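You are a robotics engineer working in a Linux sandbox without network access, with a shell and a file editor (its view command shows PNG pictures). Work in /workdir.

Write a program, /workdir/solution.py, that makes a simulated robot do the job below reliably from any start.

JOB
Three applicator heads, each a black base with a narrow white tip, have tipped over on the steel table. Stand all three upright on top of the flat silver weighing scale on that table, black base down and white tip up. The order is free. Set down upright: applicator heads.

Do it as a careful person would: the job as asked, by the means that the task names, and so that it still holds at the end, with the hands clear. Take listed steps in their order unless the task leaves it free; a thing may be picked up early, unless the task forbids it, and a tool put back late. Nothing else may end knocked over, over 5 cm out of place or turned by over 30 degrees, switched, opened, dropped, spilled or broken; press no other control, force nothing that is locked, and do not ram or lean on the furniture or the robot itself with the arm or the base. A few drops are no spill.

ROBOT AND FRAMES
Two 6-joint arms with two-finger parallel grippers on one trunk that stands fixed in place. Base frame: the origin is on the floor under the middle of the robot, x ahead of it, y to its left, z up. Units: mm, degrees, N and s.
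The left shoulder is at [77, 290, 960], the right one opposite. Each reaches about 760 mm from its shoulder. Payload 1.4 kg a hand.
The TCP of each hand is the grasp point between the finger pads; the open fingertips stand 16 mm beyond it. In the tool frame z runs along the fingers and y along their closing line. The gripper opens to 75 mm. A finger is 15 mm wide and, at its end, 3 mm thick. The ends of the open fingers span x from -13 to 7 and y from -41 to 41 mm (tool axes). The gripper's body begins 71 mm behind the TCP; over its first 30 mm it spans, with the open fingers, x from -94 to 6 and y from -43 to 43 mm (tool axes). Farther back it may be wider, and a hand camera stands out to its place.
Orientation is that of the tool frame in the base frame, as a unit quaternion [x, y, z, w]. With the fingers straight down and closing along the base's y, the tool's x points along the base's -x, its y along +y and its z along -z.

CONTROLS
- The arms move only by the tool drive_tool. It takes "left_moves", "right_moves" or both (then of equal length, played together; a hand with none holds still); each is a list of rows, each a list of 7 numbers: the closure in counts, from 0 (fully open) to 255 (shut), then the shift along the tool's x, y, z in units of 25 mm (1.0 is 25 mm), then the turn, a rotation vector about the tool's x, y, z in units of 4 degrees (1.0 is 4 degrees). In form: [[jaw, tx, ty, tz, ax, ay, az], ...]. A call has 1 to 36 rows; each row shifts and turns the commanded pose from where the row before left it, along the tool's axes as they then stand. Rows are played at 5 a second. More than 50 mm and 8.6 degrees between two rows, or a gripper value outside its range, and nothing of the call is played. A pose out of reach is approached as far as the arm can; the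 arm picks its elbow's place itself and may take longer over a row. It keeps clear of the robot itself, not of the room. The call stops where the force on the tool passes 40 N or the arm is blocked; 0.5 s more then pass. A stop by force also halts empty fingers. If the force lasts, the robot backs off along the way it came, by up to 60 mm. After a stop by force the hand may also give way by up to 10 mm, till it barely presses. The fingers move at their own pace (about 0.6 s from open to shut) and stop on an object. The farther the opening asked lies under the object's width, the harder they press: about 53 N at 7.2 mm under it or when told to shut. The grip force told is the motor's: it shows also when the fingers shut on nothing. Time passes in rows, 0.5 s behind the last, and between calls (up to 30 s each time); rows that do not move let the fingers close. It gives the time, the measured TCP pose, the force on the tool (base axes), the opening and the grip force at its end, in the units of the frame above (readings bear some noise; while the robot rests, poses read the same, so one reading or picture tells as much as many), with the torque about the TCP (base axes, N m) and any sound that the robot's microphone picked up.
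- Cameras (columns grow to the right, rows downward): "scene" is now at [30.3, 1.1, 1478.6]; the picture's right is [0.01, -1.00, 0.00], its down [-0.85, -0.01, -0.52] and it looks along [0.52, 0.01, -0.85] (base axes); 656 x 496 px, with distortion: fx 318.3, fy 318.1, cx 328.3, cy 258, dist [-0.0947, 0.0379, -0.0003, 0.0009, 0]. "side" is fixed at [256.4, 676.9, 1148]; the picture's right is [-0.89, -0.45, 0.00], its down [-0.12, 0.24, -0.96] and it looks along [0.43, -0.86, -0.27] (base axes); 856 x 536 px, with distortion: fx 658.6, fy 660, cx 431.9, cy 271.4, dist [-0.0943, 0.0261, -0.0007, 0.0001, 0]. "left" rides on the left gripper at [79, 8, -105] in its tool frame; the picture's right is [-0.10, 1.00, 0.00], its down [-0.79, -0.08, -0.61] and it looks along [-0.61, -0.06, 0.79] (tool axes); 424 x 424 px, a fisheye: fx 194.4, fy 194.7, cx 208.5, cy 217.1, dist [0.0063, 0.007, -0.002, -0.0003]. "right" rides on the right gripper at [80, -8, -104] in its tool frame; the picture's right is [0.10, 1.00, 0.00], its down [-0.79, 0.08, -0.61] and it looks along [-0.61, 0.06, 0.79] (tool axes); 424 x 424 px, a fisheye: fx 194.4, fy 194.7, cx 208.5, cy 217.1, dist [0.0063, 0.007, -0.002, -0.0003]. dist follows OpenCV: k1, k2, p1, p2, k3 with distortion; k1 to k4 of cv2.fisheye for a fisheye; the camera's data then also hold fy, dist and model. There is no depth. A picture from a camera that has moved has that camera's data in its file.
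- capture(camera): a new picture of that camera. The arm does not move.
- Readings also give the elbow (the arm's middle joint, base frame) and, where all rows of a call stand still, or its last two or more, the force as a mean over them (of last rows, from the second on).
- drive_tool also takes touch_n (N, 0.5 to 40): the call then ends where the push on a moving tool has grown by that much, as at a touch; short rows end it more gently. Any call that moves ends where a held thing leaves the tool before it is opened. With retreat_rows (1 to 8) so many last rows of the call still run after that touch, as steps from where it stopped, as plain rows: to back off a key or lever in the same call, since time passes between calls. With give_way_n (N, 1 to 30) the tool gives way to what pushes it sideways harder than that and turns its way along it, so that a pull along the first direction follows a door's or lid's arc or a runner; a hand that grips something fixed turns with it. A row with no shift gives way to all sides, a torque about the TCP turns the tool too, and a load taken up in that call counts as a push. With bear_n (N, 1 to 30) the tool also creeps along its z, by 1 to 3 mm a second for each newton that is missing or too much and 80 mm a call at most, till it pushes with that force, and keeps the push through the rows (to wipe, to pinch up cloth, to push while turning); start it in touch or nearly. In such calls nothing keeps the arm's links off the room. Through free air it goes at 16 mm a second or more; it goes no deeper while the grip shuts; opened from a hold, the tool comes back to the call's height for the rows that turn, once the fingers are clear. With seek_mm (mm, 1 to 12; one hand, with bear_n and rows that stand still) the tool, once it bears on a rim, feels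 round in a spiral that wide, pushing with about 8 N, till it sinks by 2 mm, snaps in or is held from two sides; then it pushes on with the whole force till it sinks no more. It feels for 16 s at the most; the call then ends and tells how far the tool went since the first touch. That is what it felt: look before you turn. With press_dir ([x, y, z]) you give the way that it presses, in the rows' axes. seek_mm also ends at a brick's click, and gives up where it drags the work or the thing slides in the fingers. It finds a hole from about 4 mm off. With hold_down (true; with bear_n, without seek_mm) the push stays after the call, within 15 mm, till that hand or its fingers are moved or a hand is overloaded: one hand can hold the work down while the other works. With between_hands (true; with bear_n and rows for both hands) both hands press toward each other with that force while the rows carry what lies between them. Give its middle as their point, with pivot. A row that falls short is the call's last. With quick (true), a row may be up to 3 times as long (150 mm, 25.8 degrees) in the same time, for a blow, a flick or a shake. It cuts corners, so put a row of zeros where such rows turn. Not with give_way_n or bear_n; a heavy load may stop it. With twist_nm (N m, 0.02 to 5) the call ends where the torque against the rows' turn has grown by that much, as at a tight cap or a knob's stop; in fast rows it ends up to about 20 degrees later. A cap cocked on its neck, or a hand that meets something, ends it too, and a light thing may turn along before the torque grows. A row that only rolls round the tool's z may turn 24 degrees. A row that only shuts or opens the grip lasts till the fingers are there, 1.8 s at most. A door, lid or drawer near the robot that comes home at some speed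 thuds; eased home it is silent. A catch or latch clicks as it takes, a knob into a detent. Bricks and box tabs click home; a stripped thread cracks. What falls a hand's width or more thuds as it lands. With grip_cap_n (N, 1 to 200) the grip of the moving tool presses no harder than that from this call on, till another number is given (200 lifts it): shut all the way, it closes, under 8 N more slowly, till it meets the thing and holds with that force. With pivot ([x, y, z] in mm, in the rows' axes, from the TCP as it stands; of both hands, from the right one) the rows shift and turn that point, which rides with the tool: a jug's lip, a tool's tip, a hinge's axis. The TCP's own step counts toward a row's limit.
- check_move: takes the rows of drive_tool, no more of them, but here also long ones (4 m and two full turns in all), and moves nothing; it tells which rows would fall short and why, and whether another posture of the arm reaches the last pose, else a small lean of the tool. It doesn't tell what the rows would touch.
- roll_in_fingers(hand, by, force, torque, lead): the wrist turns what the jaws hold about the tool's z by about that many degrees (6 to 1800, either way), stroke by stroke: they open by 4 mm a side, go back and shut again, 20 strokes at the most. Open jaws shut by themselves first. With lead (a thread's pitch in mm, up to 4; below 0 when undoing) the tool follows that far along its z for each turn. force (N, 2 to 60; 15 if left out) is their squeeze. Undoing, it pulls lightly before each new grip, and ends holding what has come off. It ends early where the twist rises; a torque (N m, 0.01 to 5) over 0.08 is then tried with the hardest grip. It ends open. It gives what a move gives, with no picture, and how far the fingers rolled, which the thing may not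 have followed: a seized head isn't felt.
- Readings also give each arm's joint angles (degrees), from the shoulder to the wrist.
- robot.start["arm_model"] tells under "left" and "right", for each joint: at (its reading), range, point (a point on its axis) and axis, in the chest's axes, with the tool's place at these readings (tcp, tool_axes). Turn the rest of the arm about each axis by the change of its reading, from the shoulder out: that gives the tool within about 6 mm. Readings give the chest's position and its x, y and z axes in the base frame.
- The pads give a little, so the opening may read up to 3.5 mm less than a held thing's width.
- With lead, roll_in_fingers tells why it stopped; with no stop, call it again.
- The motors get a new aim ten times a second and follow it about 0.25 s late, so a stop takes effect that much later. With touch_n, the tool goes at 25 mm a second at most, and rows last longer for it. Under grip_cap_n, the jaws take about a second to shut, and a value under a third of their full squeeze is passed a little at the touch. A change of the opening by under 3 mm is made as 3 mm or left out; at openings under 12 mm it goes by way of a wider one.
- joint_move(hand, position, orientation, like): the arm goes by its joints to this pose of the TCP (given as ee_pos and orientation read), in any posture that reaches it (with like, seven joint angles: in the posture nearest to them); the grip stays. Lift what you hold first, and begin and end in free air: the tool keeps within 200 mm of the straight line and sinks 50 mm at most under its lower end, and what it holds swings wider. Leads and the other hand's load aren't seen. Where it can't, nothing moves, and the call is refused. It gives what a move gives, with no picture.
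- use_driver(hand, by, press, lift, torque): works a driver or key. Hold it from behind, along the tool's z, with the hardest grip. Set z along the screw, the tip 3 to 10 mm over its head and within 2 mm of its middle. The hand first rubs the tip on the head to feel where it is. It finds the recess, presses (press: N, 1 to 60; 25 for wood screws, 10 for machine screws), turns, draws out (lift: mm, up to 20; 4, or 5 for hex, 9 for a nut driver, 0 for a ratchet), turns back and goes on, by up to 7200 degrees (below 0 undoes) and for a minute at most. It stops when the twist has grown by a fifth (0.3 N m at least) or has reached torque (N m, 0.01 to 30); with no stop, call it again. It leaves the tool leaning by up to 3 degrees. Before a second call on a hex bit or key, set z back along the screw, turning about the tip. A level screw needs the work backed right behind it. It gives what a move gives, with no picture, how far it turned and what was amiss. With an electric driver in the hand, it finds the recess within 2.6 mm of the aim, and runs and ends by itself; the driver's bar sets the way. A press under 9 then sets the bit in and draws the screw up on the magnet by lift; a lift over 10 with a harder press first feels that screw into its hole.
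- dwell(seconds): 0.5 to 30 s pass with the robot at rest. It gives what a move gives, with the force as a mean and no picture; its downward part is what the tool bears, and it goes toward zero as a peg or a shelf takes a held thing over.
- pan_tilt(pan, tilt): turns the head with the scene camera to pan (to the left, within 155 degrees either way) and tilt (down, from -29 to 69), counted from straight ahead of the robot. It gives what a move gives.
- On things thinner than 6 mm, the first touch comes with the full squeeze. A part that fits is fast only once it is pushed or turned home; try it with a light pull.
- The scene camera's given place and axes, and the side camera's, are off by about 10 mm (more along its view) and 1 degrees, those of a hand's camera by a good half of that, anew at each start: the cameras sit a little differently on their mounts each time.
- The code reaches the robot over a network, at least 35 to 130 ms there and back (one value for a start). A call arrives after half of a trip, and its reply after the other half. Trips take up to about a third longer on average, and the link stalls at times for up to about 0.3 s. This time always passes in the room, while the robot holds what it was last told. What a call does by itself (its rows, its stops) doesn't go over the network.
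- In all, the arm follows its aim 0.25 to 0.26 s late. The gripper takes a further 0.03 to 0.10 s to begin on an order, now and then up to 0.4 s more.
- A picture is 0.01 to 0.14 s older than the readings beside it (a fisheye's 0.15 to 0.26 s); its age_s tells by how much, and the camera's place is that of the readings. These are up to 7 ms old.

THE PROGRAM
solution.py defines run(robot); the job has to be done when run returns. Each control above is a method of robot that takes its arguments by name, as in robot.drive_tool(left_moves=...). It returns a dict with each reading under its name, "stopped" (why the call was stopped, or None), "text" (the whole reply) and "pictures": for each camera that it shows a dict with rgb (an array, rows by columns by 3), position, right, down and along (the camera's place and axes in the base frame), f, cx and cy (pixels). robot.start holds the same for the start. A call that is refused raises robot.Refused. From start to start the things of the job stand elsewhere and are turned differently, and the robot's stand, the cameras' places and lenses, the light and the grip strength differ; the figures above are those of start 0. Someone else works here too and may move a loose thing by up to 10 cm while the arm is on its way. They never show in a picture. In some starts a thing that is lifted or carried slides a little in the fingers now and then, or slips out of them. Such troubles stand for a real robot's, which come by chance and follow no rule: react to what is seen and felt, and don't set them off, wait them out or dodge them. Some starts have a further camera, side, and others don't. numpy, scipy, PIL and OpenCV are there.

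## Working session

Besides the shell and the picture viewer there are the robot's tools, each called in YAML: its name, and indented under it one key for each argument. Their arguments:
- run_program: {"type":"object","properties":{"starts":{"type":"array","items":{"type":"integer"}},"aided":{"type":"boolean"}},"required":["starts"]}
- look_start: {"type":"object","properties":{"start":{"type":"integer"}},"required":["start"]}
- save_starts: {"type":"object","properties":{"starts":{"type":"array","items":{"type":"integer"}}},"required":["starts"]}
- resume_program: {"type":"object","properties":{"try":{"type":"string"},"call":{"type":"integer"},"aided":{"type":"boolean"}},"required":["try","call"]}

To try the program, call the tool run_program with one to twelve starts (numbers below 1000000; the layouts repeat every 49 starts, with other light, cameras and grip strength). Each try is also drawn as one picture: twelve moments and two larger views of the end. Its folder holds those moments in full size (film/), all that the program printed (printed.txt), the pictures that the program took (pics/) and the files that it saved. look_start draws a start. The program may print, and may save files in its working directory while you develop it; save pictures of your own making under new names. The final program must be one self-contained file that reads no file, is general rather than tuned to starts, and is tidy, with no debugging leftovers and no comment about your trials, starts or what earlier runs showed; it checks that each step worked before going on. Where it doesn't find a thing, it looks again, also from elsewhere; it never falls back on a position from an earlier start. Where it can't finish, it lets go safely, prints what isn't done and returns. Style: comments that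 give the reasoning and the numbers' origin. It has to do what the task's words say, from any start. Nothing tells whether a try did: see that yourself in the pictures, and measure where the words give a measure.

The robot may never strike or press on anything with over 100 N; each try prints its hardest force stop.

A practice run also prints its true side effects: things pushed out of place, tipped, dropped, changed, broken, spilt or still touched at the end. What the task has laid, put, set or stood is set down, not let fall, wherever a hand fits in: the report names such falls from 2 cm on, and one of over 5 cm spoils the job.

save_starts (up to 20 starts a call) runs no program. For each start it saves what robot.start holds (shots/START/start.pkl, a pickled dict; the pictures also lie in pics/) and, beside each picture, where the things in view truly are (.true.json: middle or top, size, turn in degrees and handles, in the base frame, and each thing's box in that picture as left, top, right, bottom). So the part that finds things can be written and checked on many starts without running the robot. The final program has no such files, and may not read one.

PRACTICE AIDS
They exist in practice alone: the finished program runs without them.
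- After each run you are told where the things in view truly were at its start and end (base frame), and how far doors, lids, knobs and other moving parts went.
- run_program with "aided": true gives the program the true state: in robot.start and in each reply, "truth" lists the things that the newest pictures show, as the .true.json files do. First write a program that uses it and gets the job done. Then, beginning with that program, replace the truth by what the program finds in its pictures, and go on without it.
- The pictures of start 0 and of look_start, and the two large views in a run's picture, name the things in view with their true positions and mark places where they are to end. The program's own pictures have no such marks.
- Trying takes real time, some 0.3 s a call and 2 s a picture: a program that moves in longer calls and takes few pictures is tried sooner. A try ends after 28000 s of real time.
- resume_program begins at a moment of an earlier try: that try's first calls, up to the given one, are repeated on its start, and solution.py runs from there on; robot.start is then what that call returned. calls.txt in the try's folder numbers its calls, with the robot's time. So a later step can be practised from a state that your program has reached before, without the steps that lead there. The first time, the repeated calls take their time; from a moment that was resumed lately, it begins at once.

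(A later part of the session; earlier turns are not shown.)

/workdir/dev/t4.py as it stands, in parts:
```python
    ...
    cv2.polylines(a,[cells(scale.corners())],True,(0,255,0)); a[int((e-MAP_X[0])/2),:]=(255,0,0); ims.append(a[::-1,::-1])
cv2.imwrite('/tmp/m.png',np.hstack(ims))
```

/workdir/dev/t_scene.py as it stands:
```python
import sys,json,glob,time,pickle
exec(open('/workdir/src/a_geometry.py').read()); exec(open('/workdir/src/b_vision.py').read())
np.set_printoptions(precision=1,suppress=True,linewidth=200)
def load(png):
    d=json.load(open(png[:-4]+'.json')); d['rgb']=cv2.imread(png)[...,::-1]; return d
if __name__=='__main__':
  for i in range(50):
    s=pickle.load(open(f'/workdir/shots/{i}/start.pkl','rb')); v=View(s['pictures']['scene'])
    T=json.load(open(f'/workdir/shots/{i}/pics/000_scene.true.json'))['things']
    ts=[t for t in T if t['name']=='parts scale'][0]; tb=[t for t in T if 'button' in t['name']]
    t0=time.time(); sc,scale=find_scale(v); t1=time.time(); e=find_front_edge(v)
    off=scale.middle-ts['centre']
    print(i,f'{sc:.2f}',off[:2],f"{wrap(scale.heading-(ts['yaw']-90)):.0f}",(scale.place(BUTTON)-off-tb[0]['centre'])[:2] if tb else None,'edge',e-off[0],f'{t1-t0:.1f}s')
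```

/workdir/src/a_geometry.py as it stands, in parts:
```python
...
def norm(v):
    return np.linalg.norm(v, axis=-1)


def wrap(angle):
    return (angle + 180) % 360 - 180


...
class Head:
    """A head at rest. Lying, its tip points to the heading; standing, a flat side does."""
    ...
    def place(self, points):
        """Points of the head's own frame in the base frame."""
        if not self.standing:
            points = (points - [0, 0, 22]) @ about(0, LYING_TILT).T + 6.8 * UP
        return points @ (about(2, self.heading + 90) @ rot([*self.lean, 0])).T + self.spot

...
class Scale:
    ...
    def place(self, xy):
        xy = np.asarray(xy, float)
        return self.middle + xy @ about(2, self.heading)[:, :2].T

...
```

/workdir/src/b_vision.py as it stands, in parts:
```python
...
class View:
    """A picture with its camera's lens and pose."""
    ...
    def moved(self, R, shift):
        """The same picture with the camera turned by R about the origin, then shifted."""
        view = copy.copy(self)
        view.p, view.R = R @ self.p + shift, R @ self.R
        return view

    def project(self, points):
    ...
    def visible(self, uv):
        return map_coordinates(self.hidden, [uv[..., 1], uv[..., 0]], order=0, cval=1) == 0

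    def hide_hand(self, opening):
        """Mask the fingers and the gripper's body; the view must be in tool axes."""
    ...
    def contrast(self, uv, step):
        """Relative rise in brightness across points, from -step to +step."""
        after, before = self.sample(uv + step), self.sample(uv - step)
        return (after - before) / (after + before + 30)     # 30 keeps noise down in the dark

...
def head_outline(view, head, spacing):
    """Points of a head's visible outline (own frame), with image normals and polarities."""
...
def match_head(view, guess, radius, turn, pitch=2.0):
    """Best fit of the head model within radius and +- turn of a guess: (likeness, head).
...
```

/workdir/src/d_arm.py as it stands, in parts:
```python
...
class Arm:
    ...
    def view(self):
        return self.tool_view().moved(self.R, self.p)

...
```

run_program:
  starts: [0]
  aided: true

```text
start 0: the program ran to its end; ended at 362 s after 186 calls; force stops 0; side effects: none; picture: runs/008_start0/film.png
truly, at the start (base frame, mm): applicator head middle [600.0, -132.0, 807.0], turned 0.0 degrees; parts scale middle [613.0, 34.0, 809.0], turned 98.0 degrees; applicator head middle [630.0, 188.0, 807.0], turned 0.0 degrees; applicator head middle [700.0, -132.0, 807.0], turned 0.0 degrees; parts scale tare button middle [690.0, 101.0, 819.0], slid to -0.0 (shut 0.0, open 2.0)
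truly, at the end (base frame, mm): applicator head middle [614.0, 56.0, 840.0], turned 108.0 degrees; parts scale middle [613.0, 34.0, 809.0], turned 98.0 degrees; applicator head middle [553.0, 53.0, 840.0], turned 62.0 degrees; applicator head middle [580.0, 1.0, 840.0], turned 103.0 degrees; empty tray middle [706.0, -480.0, 807.0], turned -90.0 degrees
truly, parts that move: parts scale tare button slides from 0 (shut) to 2 (open) mm: -0 at the start, -0 to -0 on the way, -0 at the end; spray bottle trigger turns from 0 (shut) to 20 (open) degrees: -0 at the start, -0 to -0 on the way, -0 at the end; inspection lamp switch slides from 0 (shut) to 2 (open) mm: -0 at the start, -0 to -0 on the way, -0 at the end
 58.6 831.1] D336 w30.2 F [-1.1 -0.4  2.2]
[173   337]      err [ 1.1 -0.6  2.8] [-0.1 -0.3  0. ] at [546.2  57.8 830.5] D336 w30.2 F [-1.2  1.1  2. ]
[174   338]      err [ 2.7 -1.6  6.7] [-0.5 -1.   0. ] at [547.8  56.8 830.4] D335 w30.2 F [-0.9  0.2  3.4]
[175   339]    touch True [ 3.1 -1.4  5.1]
[176   341]    grip 50 -> 50.2
[177   343]      err [2.5 0.1 1.8] [-0.2 -0.2 -0.1] at [526.7  68.5 891.7] D320 w50.2 F [ 3.8 -1.8 -0.8]
[178   343]    fit 0.94 [573.2  46.9 809.2] h-18 d [18.7 -7.3 -0.7] lean [-3.5 -0.8] [([614.0, 56.0, 840.0], 108.0, 0), ([553.0, 53.0, 840.0], 62.0, 0), ([580.0, 1.0, 840.0], 103.0, 0)]
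[178   343]    fit 0.84 [554.1  52.5 812. ] h-24 STANDING d [-0.4 -1.7  2. ] lean [2.  1.4] [([614.0, 56.0, 840.0], 108.0, 0), ([553.0, 53.0, 840.0], 62.0, 0), ([580.0, 1.0, 840.0], 103.0, 0)]
Setback: the head was not seen to stay upright.
[179   346]      err [ 0.1 -0.4  0.3] [-0.  -0.2 -0. ] at [526.8  68.1 927. ] D331 w50.2 F [-0.4  0.3 -2.9]
[180   350]      err [-1.2  1.1  1.7] [ 0.2 -0.1 -0.1] at [298.8 431.1 971.7] D330 w0.0 F [ 2.5 -0.2  0.1]
[181   350]    scale 0.94 [616.7  36. ] 8
[181   350] SURVEY edge 492.0 ['[620.8  57.3 818. ] h20 STANDING DONE', '[585.8   1.5 818. ] h12 STANDING DONE', '[558.7  53.2 818. ] h-29 STANDING'] [([614.0, 56.0, 840.0], 108.0, 0), ([553.0, 53.0, 840.0], 62.0, 0), ([580.0, 1.0, 840.0], 103.0, 0)]
[182   357]      err [-0.2  0.1  0.7] [ 0.1 -0.1  0.3] at [505.6 130.1 890.6] D450 w0.0 F [-1.4  1.1 -1. ]
[183   357]    fit 0.91 [577.2  41.7 795.9] h-24 d [ 16.4  -3.3 -14. ] lean [ 9.6 -0.6] [([614.0, 56.0, 840.0], 108.0, 0), ([553.0, 53.0, 840.0], 62.0, 0), ([580.0, 1.0, 840.0], 103.0, 0)]
[183   357]    fit 0.95 [552.6  55.4 814.9] h-27 STANDING d [-8.2 10.4  5. ] lean [0.8 0.4] [([614.0, 56.0, 840.0], 108.0, 0), ([553.0, 53.0, 840.0], 62.0, 0), ([580.0, 1.0, 840.0], 103.0, 0)]
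[184   357]    scale near 0.78 [617.   34.1] 7
[184   357]    scale 0.78 [617.1  34.8] 7
[184   357]   inspected left [552.6  55.4 814.9] h-27 STANDING offset [-6.1  2.2 -3.1]
[185   362]      err [0.2 0.  0.5] [ 0.4 -0.2  0.1] at [300.2 430.  970.5] D329 w0.0 F [ 1.4  0.2 -0.2]
[186   362]    scale 0.94 [616.7  36. ] 8
[186   362] SURVEY edge 492.0 ['[620.7  57.3 818. ] h20 STANDING DONE', '[585.8   1.5 818. ] h13 STANDING DONE', '[558.6  53.2 818. ] h-29 STANDING DONE'] [([614.0, 56.0, 840.0], 108.0, 0), ([553.0, 53.0, 840.0], 62.0, 0), ([580.0, 1.0, 840.0], 103.0, 0)]
All three heads stand upright on the scale.
[186   362] end
```

View /workdir/runs/008_start0/film.png

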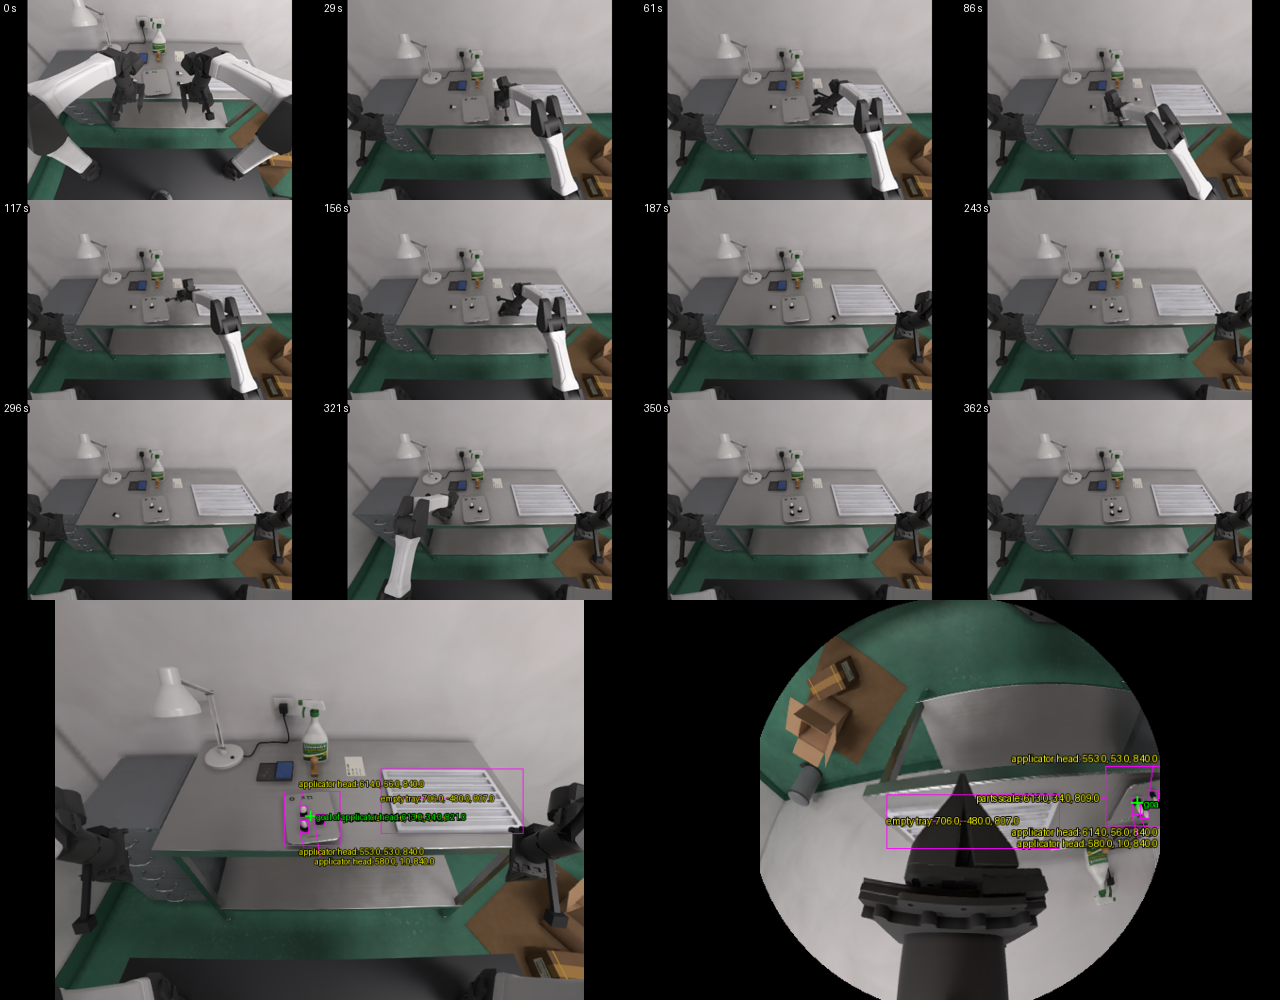

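```bash
cd /workdir; cat > dev/log.sh <<'EOF'
#!/bin/sh
# log.sh RUN [all]
d=$(ls -d /workdir/runs/$1*)
if [ -n "$2" ]; then sed 's/\[(\[.*$//' $d/printed.txt | cut -c1-170
else sed 's/\[(\[.*$//' $d/printed.txt | grep -v '     err\|  scale \|  grip ' | cut -c1-170; fi
EOF
chmod +x dev/log.sh; dev/log.sh 008
```

```text
[  4     8] SURVEY edge 492.0 ['[ 607.2 -132.1  800. ] h-87', '[ 709.3 -130.9  800. ] h-87', '[634.5 192.3 800. ] h-88'] 
[  6    15]    fit 0.94 [ 605.3 -125.8  799. ] h-91 d [-1.9  6.3 -1. ] lean [-0.3  0.1] 
[  6    15]    fit 0.48 [ 599.6 -113.8  811.6] h-76 STANDING d [-7.6 18.3 11.6] lean [-2.3  0.2] 
[  7    15]   inspected right [ 605.3 -125.8  799. ] h-91 offset [-1.9  6.3 -1. ]
[  7    15] FETCH right w43.7 tilt30 cost15 -> [566.1 -95.  799. ] h-90
[  9    19]    fit 0.94 [ 602.  -128.2  800. ] h-91 d [-3.3 -2.4  1. ] lean [0.2 1. ] 
[ 11    21]    fit 0.93 [ 603.  -130.7  799.9] h-90 d [ 1.  -2.4 -0.1] lean [0.1 1.4] 
[ 14    24]    fit 0.80 [ 605.2 -130.5  798.9] h-89 d [ 2.1  0.1 -1. ] lean [1.7 1.5] 
[ 14    24]   in place, miss [ 0. -2.  2.]
[ 22    38]    touch True [2.2 0.1 2.6]
[ 26    46] SURVEY edge 492.0 ['[ 709.2 -130.9  800. ] h-87', '[ 572.1 -103.   800. ] h-89', '[634.5 192.3 800. ] h-87'] 
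[ 28    54]    fit 0.78 [570.5 -95.8 798.8] h-91 d [ 0.3  0.9 -0.2] lean [0.4 0.6] 
[ 28    54]    fit 0.57 [590.8 -58.9 782.4] h-104 STANDING d [ 20.6  37.8 -16.6] lean [ 3.6 -0.1] 
[ 29    54]   inspected right [570.5 -95.8 798.8] h-91 offset [-1.6  7.2 -1.2]
[ 29    54] STAND right w30.6 tilt35 cost0
[ 29    54]   spot [611.7  68.  816.8] az19 tilt58 of 64 inset60
[ 31    61]    fit 0.87 [ 567.5 -102.4  802. ] h-92 d [-3.  -6.6  3.3] lean [0.2 0.2] 
[ 33    63]    fit 0.79 [ 567.7 -103.2  804.4] h-92 d [ 0.2 -0.8  2.4] lean [0.8 0. ] 
[ 36    66]    fit 0.81 [ 567.4 -103.2  802.8] h-92 d [-0.3  0.  -1.6] lean [1.  0.2] 
[ 36    66]   in place, miss [0.  0.5 0.9]
[ 39    72]    fit 0.83 [ 567.4 -103.2  803.4] h-92 d [ 0.  -0.   0.6] lean [2.1 0. ] 
[ 40    72]   spot [613.1  58.1 816.8] az18 tilt59 of 65 inset70
[ 44    83]    fit 0.86 [ 567.5 -100.6  802.5] h-92 d [ 0.1  2.6 -0.3] lean [5.8 0.3] 
[ 50    91]    touch True [3.4 1.3 7.8]
[ 53    95]    fit 0.93 [635.2  65.3 817.8] h8 d [22.2  7.2  1. ] lean [1.  0.7] 
[ 53    95]    fit 0.93 [615.4  62.5 823.2] h20 STANDING d [2.4 4.4 6.4] lean [ 0.5 -2.7] 
[ 55   101] SURVEY edge 492.0 ['[ 709.3 -130.9  800. ] h-87', '[634.6 192.2 800. ] h-87', '[620.8  57.3 818. ] h21 STANDING DONE'] 
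[ 57   109]    fit 0.82 [ 704.8 -127.9  802.9] h-90 d [-3.  -4.1  4.2] lean [-1.8  0.8] 
[ 57   109]    fit 0.50 [ 708.8 -106.6  805.2] h-86 STANDING d [ 1.  17.1  6.4] lean [5.7 0.1] 
[ 58   109]   inspected right [ 704.8 -127.9  802.9] h-90 offset [-4.6  3.1  2.9]
[ 58   109] DRAG right w0.0 tilt48 cost0 [-139.8  -12.1   -0. ]
[ 60   115]    fit 0.85 [ 704.4 -129.8  802.5] h-90 d [-0.4 -1.9 -0.4] lean [-0.1 -0.5] 
[ 62   117]    fit 0.78 [ 705.  -133.2  802.3] h-90 d [ 0.6 -3.4 -0.2] lean [-0.7 -0.9] 
[ 62   117]   in place, miss [-2.9 -1.1 20.3]
[ 67   132] SURVEY edge 492.0 ['[634.5 192.2 800. ] h-88', '[ 564. -141.  800.] h-74', '[620.8  57.3 818. ] h21 STANDING DONE'] 
[ 69   138]    fit 0.93 [ 564.1 -132.5  797.6] h-75 d [ 4.7  5.4 -5.4] lean [-0.2  0.4] 
[ 69   138]    fit 0.52 [ 570.3 -108.4  792.2] h99 STANDING d [ 10.9  29.5 -10.7] lean [-2.9 -0.2] 
[ 70   138]   inspected right [ 564.1 -132.5  797.6] h-75 offset [ 0.1  8.5 -2.4]
[ 70   138] FETCH right w30.6 tilt25 cost5 -> [ 532.1 -200.   797.6] h120
[ 72   145]    fit 0.90 [ 558.7 -139.8  800.7] h-78 d [-5.4 -7.3  3.2] lean [0.6 0. ] 
[ 74   147]    fit 0.91 [ 559.4 -140.8  803.2] h-78 d [ 0.6 -1.   2.4] lean [0.1 0.2] 
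[ 77   151]    fit 0.81 [ 559.1 -140.8  801.3] h-78 d [-0.3 -0.1 -1.9] lean [1.3 0.2] 
[ 77   151]   in place, miss [-0.1  0.8  1.3]
[ 88   176]    touch True [ 0.4 -0.6 -3.1]
[ 92   186] SURVEY edge 492.0 ['[634.6 192.3 800. ] h-87', '[ 534.4 -210.4  800. ] h123', '[620.7  57.3 818. ] h21 STANDING DONE'] 
[ 94   192]    fit 0.96 [ 532.6 -203.3  799.4] h121 d [-2.  -1.4  1.8] lean [-2.9 -0.2] 
[ 94   192]    fit 0.60 [ 553.4 -208.1  790.6] h-43 STANDING d [18.9 -6.2 -7. ] lean [1.7 0.1] 
[ 95   192]   inspected right [ 532.6 -203.3  799.4] h121 offset [-1.8  7.  -0.6]
[ 95   192] STAND right w30.6 tilt35 cost0
[ 95   192]   spot [580.2   2.8 817.4] az30 tilt58 of 61 inset50
[ 97   200]    fit 0.94 [ 526.  -207.4  794. ] h123 d [-6.6 -4.1 -5.3] lean [-1.8  0.1] 
[ 99   202]    fit 0.86 [ 526.6 -209.8  796.5] h122 d [ 0.6 -2.4  2.5] lean [-1.9  0.1] 
[102   205]    fit 0.95 [ 526.9 -211.   794.7] h122 d [ 0.3 -1.2 -1.8] lean [0.8 0.2] 
[102   205]   in place, miss [ 1.4 -0.   2.5]
[105   211]    fit 0.94 [ 527.  -209.1  795.3] h122 d [0.1 1.9 0.6] lean [-2.7  0.3] 
[106   211]   spot [580.2   2.8 817.4] az15 tilt62 of 65 inset50
[110   222]    fit 0.97 [ 527.1 -209.1  795.2] h121 d [0.2 1.9 0.5] lean [-2.4  0.2] 
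[117   232]    touch True [2.3 2.8 3.4]
[120   236]    fit 0.93 [601.9  10.6 817.9] h7 d [21.7  7.8  0.6] lean [-2.4  0.3] 
[120   236]    fit 0.89 [581.4   8.3 821.6] h12 STANDING d [1.2 5.5 4.2] lean [ 1.1 -2.1] 
Setback: the head was not seen to stay upright.
[123   243] SURVEY edge 490.0 ['[634.5 192.2 800. ] h-87', '[620.6  57.3 818. ] h21 STANDING DONE', '[585.7   1.4 818. ] h12 STANDING'] 
[125   250]    fit 0.89 [619.6  50.5 776.1] h77 d [ 35.7  42.  -41.2] lean [ 3.4 -0.7] 
[125   250]    fit 0.92 [581.4   6.8 819.6] h12 STANDING d [-2.5 -1.6  2.3] lean [-0.5 -1. ] 
[126   250]   inspected right [581.4   6.8 819.6] h12 STANDING offset [-4.3  5.4  1.6]
[128   256] SURVEY edge 492.0 ['[634.5 192.2 800. ] h-87', '[620.6  57.3 818. ] h21 STANDING DONE', '[585.7   1.4 818. ] h12 STANDING DONE'] 
[130   263]    fit 0.98 [633.8 186.  793.2] h-87 d [  3.7 -11.7  -8.4] lean [-2.2  0.4] 
[130   263]    fit 0.50 [619.3 209.  811.2] h-79 STANDING d [-10.8  11.4   9.6] lean [-1.   1.4] 
[131   263]   inspected left [633.8 186.  793.2] h-87 offset [-0.6 -6.3 -6.8]
[131   263] FETCH left w43.7 tilt34 cost18 -> [555.4 290.  793.2] h-110
[133   267]    fit 0.96 [631.6 186.4 795.9] h-88 d [-2.2  0.4  2.7] lean [-2.   1.6] 
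[135   269]    fit 0.95 [632.5 187.6 795.7] h-87 d [ 0.8  1.2 -0.2] lean [-2.5  2.4] 
[138   272]    fit 0.81 [634.3 187.5 795.5] h-89 d [ 1.8 -0.1 -0.2] lean [-4.4  2.1] 
[138   272]   in place, miss [ 0.3 -2.   2.6]
[147   288]    touch True [ 4.2 -0.4  0.4]
[151   296] SURVEY edge 492.0 ['[559.3 296.  800. ] h-110', '[620.8  57.3 818. ] h22 STANDING DONE', '[585.8   1.5 818. ] h12 STANDING DONE'] 
[153   302]    fit 0.99 [561.4 287.8 791.9] h-109 d [ 2.7 -1.9 -1.3] lean [-2.4  0.7] 
[153   302]    fit 0.58 [573.5 298.  789.6] h55 STANDING d [14.8  8.3 -3.6] lean [ 3.4 -0.2] 
[154   302]   inspected left [561.4 287.8 791.9] h-109 offset [ 2.1 -8.2 -8.1]
[154   302] STAND left w30.6 tilt35 cost0
[154   302]   spot [554.5  54.2 809.9] az-26 tilt59 of 62 inset50
[156   310]    fit 0.94 [557.  293.5 797.8] h-112 d [-4.4  5.8  5.9] lean [-0.7 -0. ] 
[158   312]    fit 0.86 [557.7 296.1 798.5] h-111 d [0.7 2.5 0.7] lean [ 0.3 -0. ] 
[161   315]    fit 0.85 [557.6 295.4 797.9] h-112 d [-0.1 -0.6 -0.6] lean [ 0.2 -0.1] 
[161   315]   in place, miss [-1.1 -0.4  1.4]
[164   320]    fit 0.71 [557.3 295.2 801.3] h-111 d [-0.3 -0.2  3.4] lean [-0.4  0.1] 
[165   320]   spot [554.5  54.2 809.9] az-26 tilt61 of 64 inset50
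[169   331]    fit 1.00 [558.2 297.8 798.9] h-111 d [0.6 2.4 0.9] lean [ 0.8 -0. ] 
[175   339]    touch True [ 3.1 -1.4  5.1]
[178   343]    fit 0.94 [573.2  46.9 809.2] h-18 d [18.7 -7.3 -0.7] lean [-3.5 -0.8] 
[178   343]    fit 0.84 [554.1  52.5 812. ] h-24 STANDING d [-0.4 -1.7  2. ] lean [2.  1.4] 
Setback: the head was not seen to stay upright.
[181   350] SURVEY edge 492.0 ['[620.8  57.3 818. ] h20 STANDING DONE', '[585.8   1.5 818. ] h12 STANDING DONE', '[558.7  53.2 818. ] h-29 STANDING'] 
[183   357]    fit 0.91 [577.2  41.7 795.9] h-24 d [ 16.4  -3.3 -14. ] lean [ 9.6 -0.6] 
[183   357]    fit 0.95 [552.6  55.4 814.9] h-27 STANDING d [-8.2 10.4  5. ] lean [0.8 0.4] 
[184   357]   inspected left [552.6  55.4 814.9] h-27 STANDING offset [-6.1  2.2 -3.1]
[186   362] SURVEY edge 492.0 ['[620.7  57.3 818. ] h20 STANDING DONE', '[585.8   1.5 818. ] h13 STANDING DONE', '[558.6  53.2 818. ] h-29 STANDING DONE'] 
All three heads stand upright on the scale.
[186   362] end
```

```bash
cd /workdir/dev; cat > show.py <<'EOF'
from t_scene import *
import os
def snaps(run):
    d=glob.glob(f'/workdir/runs/{run}*')[0]
    S=pickle.load(open(f'{d}/snaps.pkl','rb'))
    files=sorted((f for f in os.listdir(f'{d}/pics') if f.endswith('.png') and not f.startswith('000') and ('left' in f or 'right' in f)),key=lambda f:int(f.split('_')[0]))
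    out={}
    if len(S)!=len(files): print('count',len(S),len(files))
    for s,f in zip(S,files): s['file']=f"{d}/pics/{f}"; out[s['n']]=s
    return out
def view_of(s,k=0):
    v=View(load(s['file'])); v.p,v.R=s['mount']; v.hide_hand(s['w']); v.p,v.R=s['fits'][k]['cam']; return v
def tile(v,head,txt,size=130,k=3,draw=True):
    P,n,pol=head_outline(v,head,2.0); uv=v.project(head.place(P)); m=np.round(uv.mean(0))
    img=(255*(v.rgb[...,::-1]/255.)**0.6).astype(np.uint8)
    a=cv2.resize(cv2.getRectSubPix(img,(size+1,size+1),tuple(m)),None,fx=k,fy=k,interpolation=cv2.INTER_CUBIC)
    if draw:
        for u,vis in zip(uv,v.visible(uv)): cv2.circle(a,tuple(np.round((u-m+size/2)*k+(k-1)/2).astype(int).tolist()),1 if vis else 0,(0,0,255) if vis else (255,0,0),-1)
    cv2.putText(a,txt,(3,12),0,0.45,(0,255,255)); return a
def sheet(ims,cols=4):
    while len(ims)%cols: ims.append(np.zeros_like(ims[0]))
    cv2.imwrite('/tmp/m.png',np.vstack([np.hstack(ims[i:i+cols]) for i in range(0,len(ims),cols)]))
if __name__=='__main__':
    S=snaps(sys.argv[1]); ims=[]
    for n in map(int,sys.argv[2:]):
        s=S[n]
        for k,f in enumerate(s['fits'][:2]): ims.append(tile(view_of(s,k),Head(*f['head']),f"{n} {f['score']:.2f}"))
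    sheet(ims)
EOF
python3 show.py 008 53 120 178 183 39 44 164 169
```

```text
(no output)
```

View /tmp/m.png

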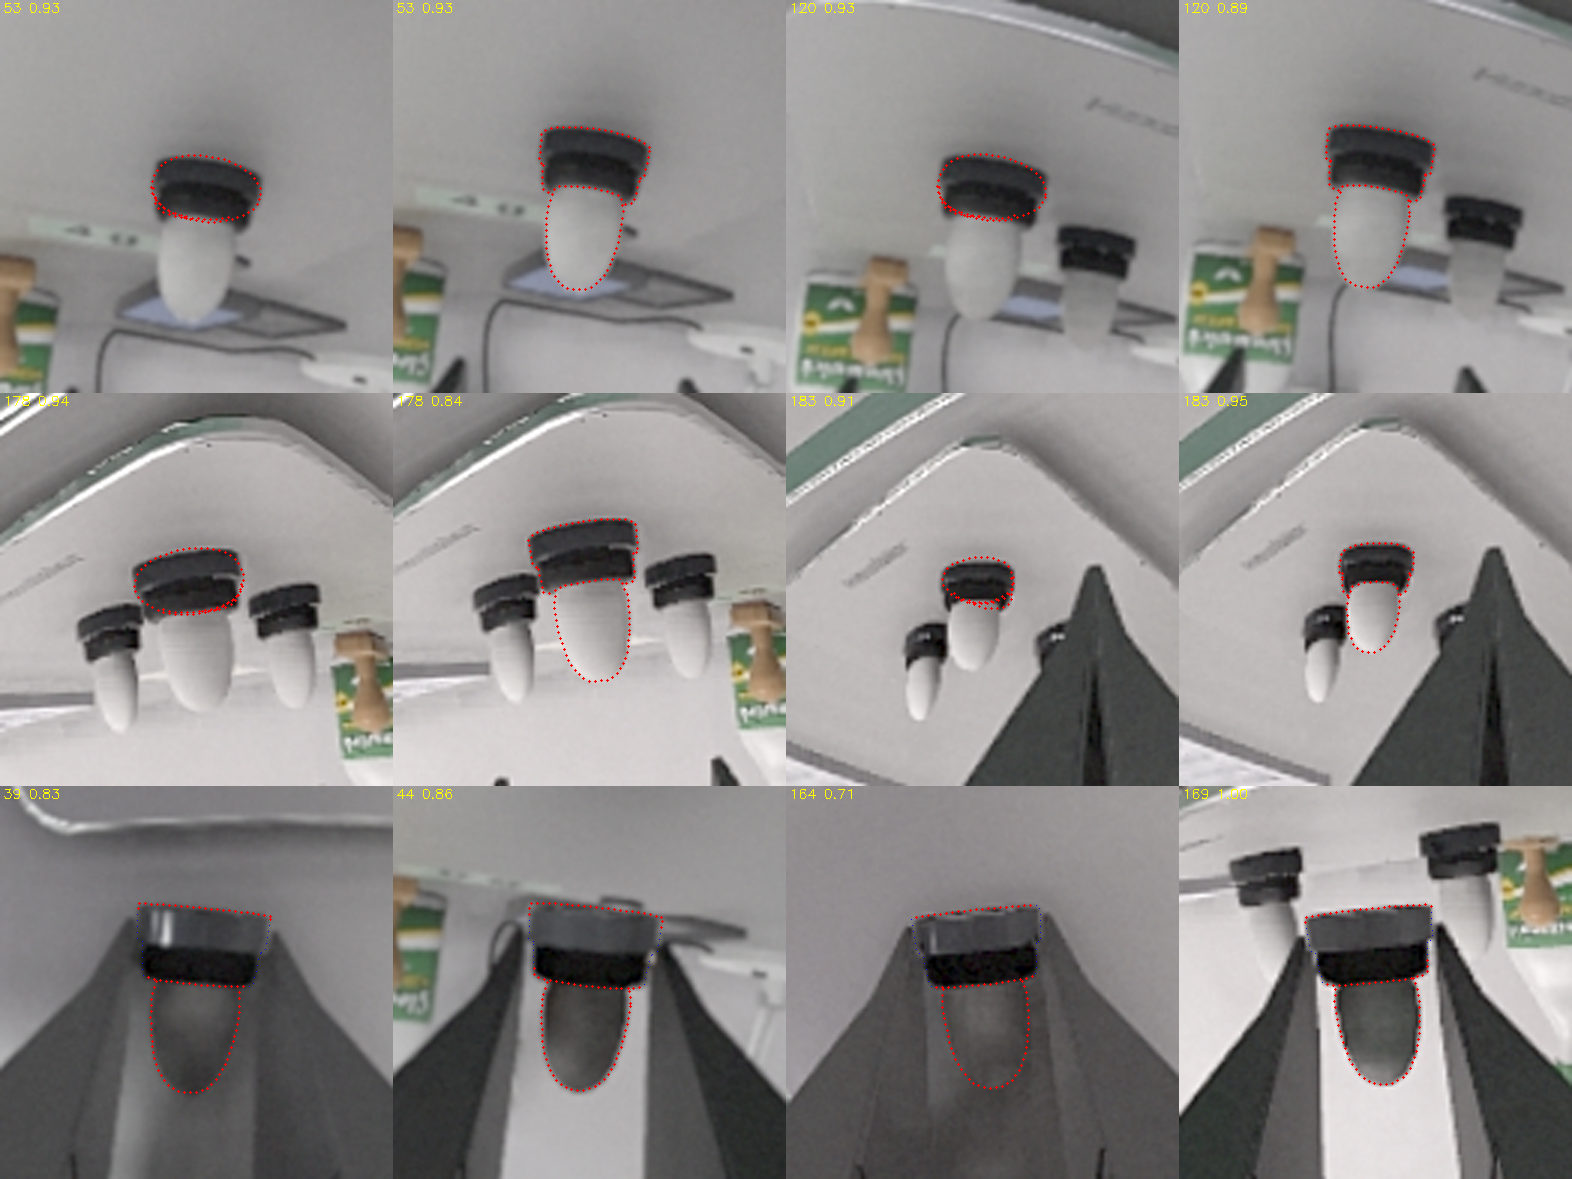

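```bash
cd /workdir/dev; cat > t6.py <<'EOF'
from show import *
def support(view,head):
    points, normal, polarity = head_outline(view, head, 1.0)
    uv = view.project(head.place(points))
    rise = view.contrast(uv, 1.3 * normal); black = polarity > 0
    value = np.clip(np.where(polarity == 0, np.abs(rise), rise * polarity) / np.where(black, 0.3, 0.12),-1,1)
    return ((value-0.35)*view.visible(uv)).sum()
S=snaps('008')
for n,s in S.items():
    f=max(s['fits'],key=lambda f:f['score']); v=view_of(s)
    if 20<s['w']<40: continue
    spot=s['fits'][0]['guess'][0] if len(s['fits'])>1 else f['head'][0]
    a=match_head(v,Head(spot,0.),21,180); b=match_head(v,Head(spot,0.,True),21,90)
    d=a[1].spot-v.p; el=np.degrees(np.arctan2(-d[2],norm(d[:2]))); rel=wrap(a[1].heading-np.degrees(np.arctan2(d[1],d[0])))
    print(n,f"el{el:.0f} rel{rel:.0f}  lying {a[0]:.2f} {support(v,a[1]):.0f}  standing {b[0]:.2f} {support(v,b[1]):.0f}")
S=pickle.load(open('/workdir/runs/007_start0/snaps.pkl','rb'))
files=sorted((f for f in os.listdir('/workdir/runs/007_start0/pics') if f.endswith('.png') and not f.startswith('000') and ('left' in f or 'right' in f)),key=lambda f:int(f.split('_')[0]))
for s,f in zip(S,files):
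    if s['n'] not in (97,99,170,172,290,292,295,334,423,425,428): continue
    v=View(load('/workdir/runs/007_start0/pics/'+f)); v.p,v.R=s['mount']; v.hide_hand(s['w']); v=v.moved(s['R'],s['p']); spot=s['fits'][0][1]
    a=match_head(v,Head(spot,0.),21,180); b=match_head(v,Head(spot,0.,True),21,90)
    d=a[1].spot-v.p; el=np.degrees(np.arctan2(-d[2],norm(d[:2]))); rel=wrap(a[1].heading-np.degrees(np.arctan2(d[1],d[0])))
    print(s['n'],f"el{el:.0f} rel{rel:.0f}  lying {a[0]:.2f} {support(v,a[1]):.0f}  standing {b[0]:.2f} {support(v,b[1]):.0f}")
EOF
python3 t6.py; ./log.sh 008 all | awk '/^\[ (3[6-9]|4[0-9]|5[0-3]|7[7-9]|8[0-9]) /'
```

```text
6 el39 rel-129  lying 0.94 73  standing 0.48 10
9 el47 rel-97  lying 0.94 105  standing 0.48 10
11 el40 rel-96  lying 0.93 110  standing 0.55 23
14 el32 rel-98  lying 0.79 83  standing 0.43 11
28 el39 rel-129  lying 0.78 56  standing 0.57 22
31 el87 rel-46  lying 0.87 85  standing 0.58 34
33 el86 rel-83  lying 0.79 87  standing 0.63 41
36 el86 rel-85  lying 0.80 100  standing 0.53 27
53 el23 rel-13  lying 0.93 67  standing 0.93 104
57 el28 rel-122  lying 0.82 59  standing 0.50 11
60 el48 rel-54  lying 0.85 85  standing 0.50 12
62 el41 rel-53  lying 0.78 81  standing 0.49 24
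69 el39 rel-112  lying 0.93 67  standing 0.51 10
72 el79 rel-4  lying 0.90 88  standing 0.50 10
74 el78 rel-13  lying 0.91 107  standing 0.46 2
77 el78 rel-13  lying 0.82 98  standing 0.40 20
94 el39 rel89  lying 0.96 72  standing 0.60 20
97 el84 rel-86  lying 0.95 93  standing 0.73 45
99 el86 rel-93  lying 0.86 98  standing 0.65 36
102 el86 rel-92  lying 0.96 129  standing 0.64 41
120 el19 rel-12  lying 0.93 65  standing 0.89 95
125 el37 rel32  lying 0.89 42  standing 0.92 64
130 el39 rel-55  lying 0.98 67  standing 0.50 9
133 el42 rel-89  lying 0.96 104  standing 0.52 15
135 el33 rel-88  lying 0.95 103  standing 0.57 25
138 el26 rel-90  lying 0.81 79  standing 0.56 28
153 el39 rel-85  lying 0.99 73  standing 0.58 18
156 el85 rel70  lying 0.94 95  standing 0.57 26
158 el87 rel65  lying 0.86 96  standing 0.61 33
161 el85 rel41  lying 0.85 103  standing 0.47 21
178 el18 rel11  lying 0.94 69  standing 0.84 86
183 el37 rel15  lying 0.91 54  standing 0.95 75
97 el43 rel-179  lying 0.63 60  standing 0.40 4
99 el27 rel-14  lying 0.67 22  standing 0.22 -24
170 el43 rel-179  lying 0.90 113  standing 0.55 48
172 el31 rel-174  lying 0.82 105  standing 0.47 28
290 el51 rel-179  lying 0.98 115  standing 0.56 33
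292 el42 rel176  lying 0.97 128  standing 0.53 34
295 el36 rel173  lying 0.89 116  standing 0.47 21
334 el52 rel177  lying 0.98 116  standing 0.57 32
423 el78 rel27  lying 0.94 93  standing 0.53 19
425 el76 rel12  lying 0.97 113  standing 0.53 14
428 el75 rel13  lying 0.97 122  standing 0.49 22
[ 36    66]    fit 0.81 [ 567.4 -103.2  802.8] h-92 d [-0.3  0.  -1.6] lean [1.  0.2] 
[ 36    66]   in place, miss [0.  0.5 0.9]
[ 37    70]    grip 0 -> 30.2
[ 38    72]      err [-0.7  0.3 -2.5] [-0.1  0.3 -0. ] at [566.9 -99.3 836.7] D483 w30.2 F [ 0.1  0.6 -2. ]
[ 39    72]    fit 0.83 [ 567.4 -103.2  803.4] h-92 d [ 0.  -0.   0.6] lean [2.1 0. ] 
[ 40    72]    scale near 0.96 [616.7  36. ] 8
[ 40    72]    scale 0.96 [616.7  36. ] 8
[ 40    72]   spot [613.1  58.1 816.8] az18 tilt59 of 65 inset70
[ 41    80]      err [ 0.3 -0.1 -0.7] [-0.1  0.2  0.4] at [571.5  44.6 858.3] D427 w30.2 F [1.6 0.1 2. ]
[ 42    80]    scale near 0.47 [616.5  38. ] 7
[ 42    80]    scale 0.59 [ 379.2 -150.2] -5
[ 43    83]      err [-0.2  0.8 -2.4] [-0.2  0.3  0.3] at [604.3  56.2 856.6] D460 w30.2 F [-4.8 -4.4  0.9]
[ 44    83]    fit 0.86 [ 567.5 -100.6  802.5] h-92 d [ 0.1  2.6 -0.3] lean [5.8 0.3] 
[ 45    84]      err [ 0.7 -1.3  1.9] [-0.2  0.1 -0.1] at [605.2  54.1 850.9] D458 w30.2 F [-0.2  0.2  1.5]
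[ 46    86]      err [ 0.4 -1.1 -0. ] [-0.2  0.2  0.1] at [604.9  54.3 845. ] D458 w30.2 F [ 0.7 -0.8  2.6]
[ 47    87]      err [ 0.  -0.   1.7] [-0.2  0.1  0. ] at [604.5  55.4 842.7] D457 w30.2 F [-1.1 -0.3  3.3]
[ 48    88]      err [1.6 0.4 5.2] [ 0.3 -0.5 -0.1] at [606.1  55.8 842.2] D457 w30.2 F [-0.3 -0.7  2.9]
[ 49    90]      err [2.6 1.8 8.7] [ 0.6 -1.  -0.1] at [607.1  57.2 841.7] D456 w30.2 F [-3.1 -2.4  2.9]
[ 50    91]    touch True [3.4 1.3 7.8]
[ 51    93]    grip 50 -> 50.2
[ 52    95]      err [ 1.7  1.2 -0.5] [-0.2 -0.3  0.3] at [584.6  50.7 902.4] D443 w50.2 F [ 5.4  2.4 -1.8]
[ 53    95]    fit 0.93 [635.2  65.3 817.8] h8 d [22.2  7.2  1. ] lean [1.  0.7] 
[ 53    95]    fit 0.93 [615.4  62.5 823.2] h20 STANDING d [2.4 4.4 6.4] lean [ 0.5 -2.7] 
[ 77   151]    fit 0.81 [ 559.1 -140.8  801.3] h-78 d [-0.3 -0.1 -1.9] lean [1.3 0.2] 
[ 77   151]   in place, miss [-0.1  0.8  1.3]
[ 78   154]    grip 0 -> 31.2
[ 79   156]      err [-0.3 -0.9 -2.4] [-0.3  0.1  0.1] at [ 554.9 -131.5  836.1] D487 w31.2 F [-3.1 -0.5 -1.9]
[ 81   166]      err [-0.6  1.2 -1.9] [ 0.4  0.1 -0.1] at [ 532.1 -215.4  837.3] D463 w31.2 F [ 0.9 -0.5  1.2]
[ 82   168]      err [-0.1 -0.1 -0.4] [0.3 0.1 0. ] at [ 532.6 -216.7  826.8] D461 w31.2 F [ 0.7 -0.6  2.1]
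[ 83   169]      err [-1.1 -1.  -2.6] [-0.5  0.4 -0. ] at [ 531.6 -217.6  820.6] D461 w31.2 F [-1.8 -0.5  0.3]
[ 84   170]      err [ 0.  -0.9 -0. ] [-0.3  0.1 -0. ] at [ 532.7 -217.5  819.2] D461 w31.2 F [-0.7 -1.4  1.8]
[ 85   172]      err [ 0.7 -0.1  0.6] [-0.3  0.1  0.1] at [ 533.4 -216.7  815.8] D461 w31.2 F [ 0.8 -0.3  1.1]
[ 86   173]      err [ 0.8 -0.2  4.3] [-0.3 -0.   0.1] at [ 533.5 -216.8  815.5] D460 w31.2 F [-0.3 -0.2  3.6]
[ 87   175]      err [ 0.7 -0.8  7.8] [-0.5 -0.2  0. ] at [ 533.4 -217.4  815. ] D460 w31.2 F [0.7 1.3 5.1]
[ 88   176]    touch True [ 0.4 -0.6 -3.1]
[ 89   178]    grip 51 -> 51.2
```

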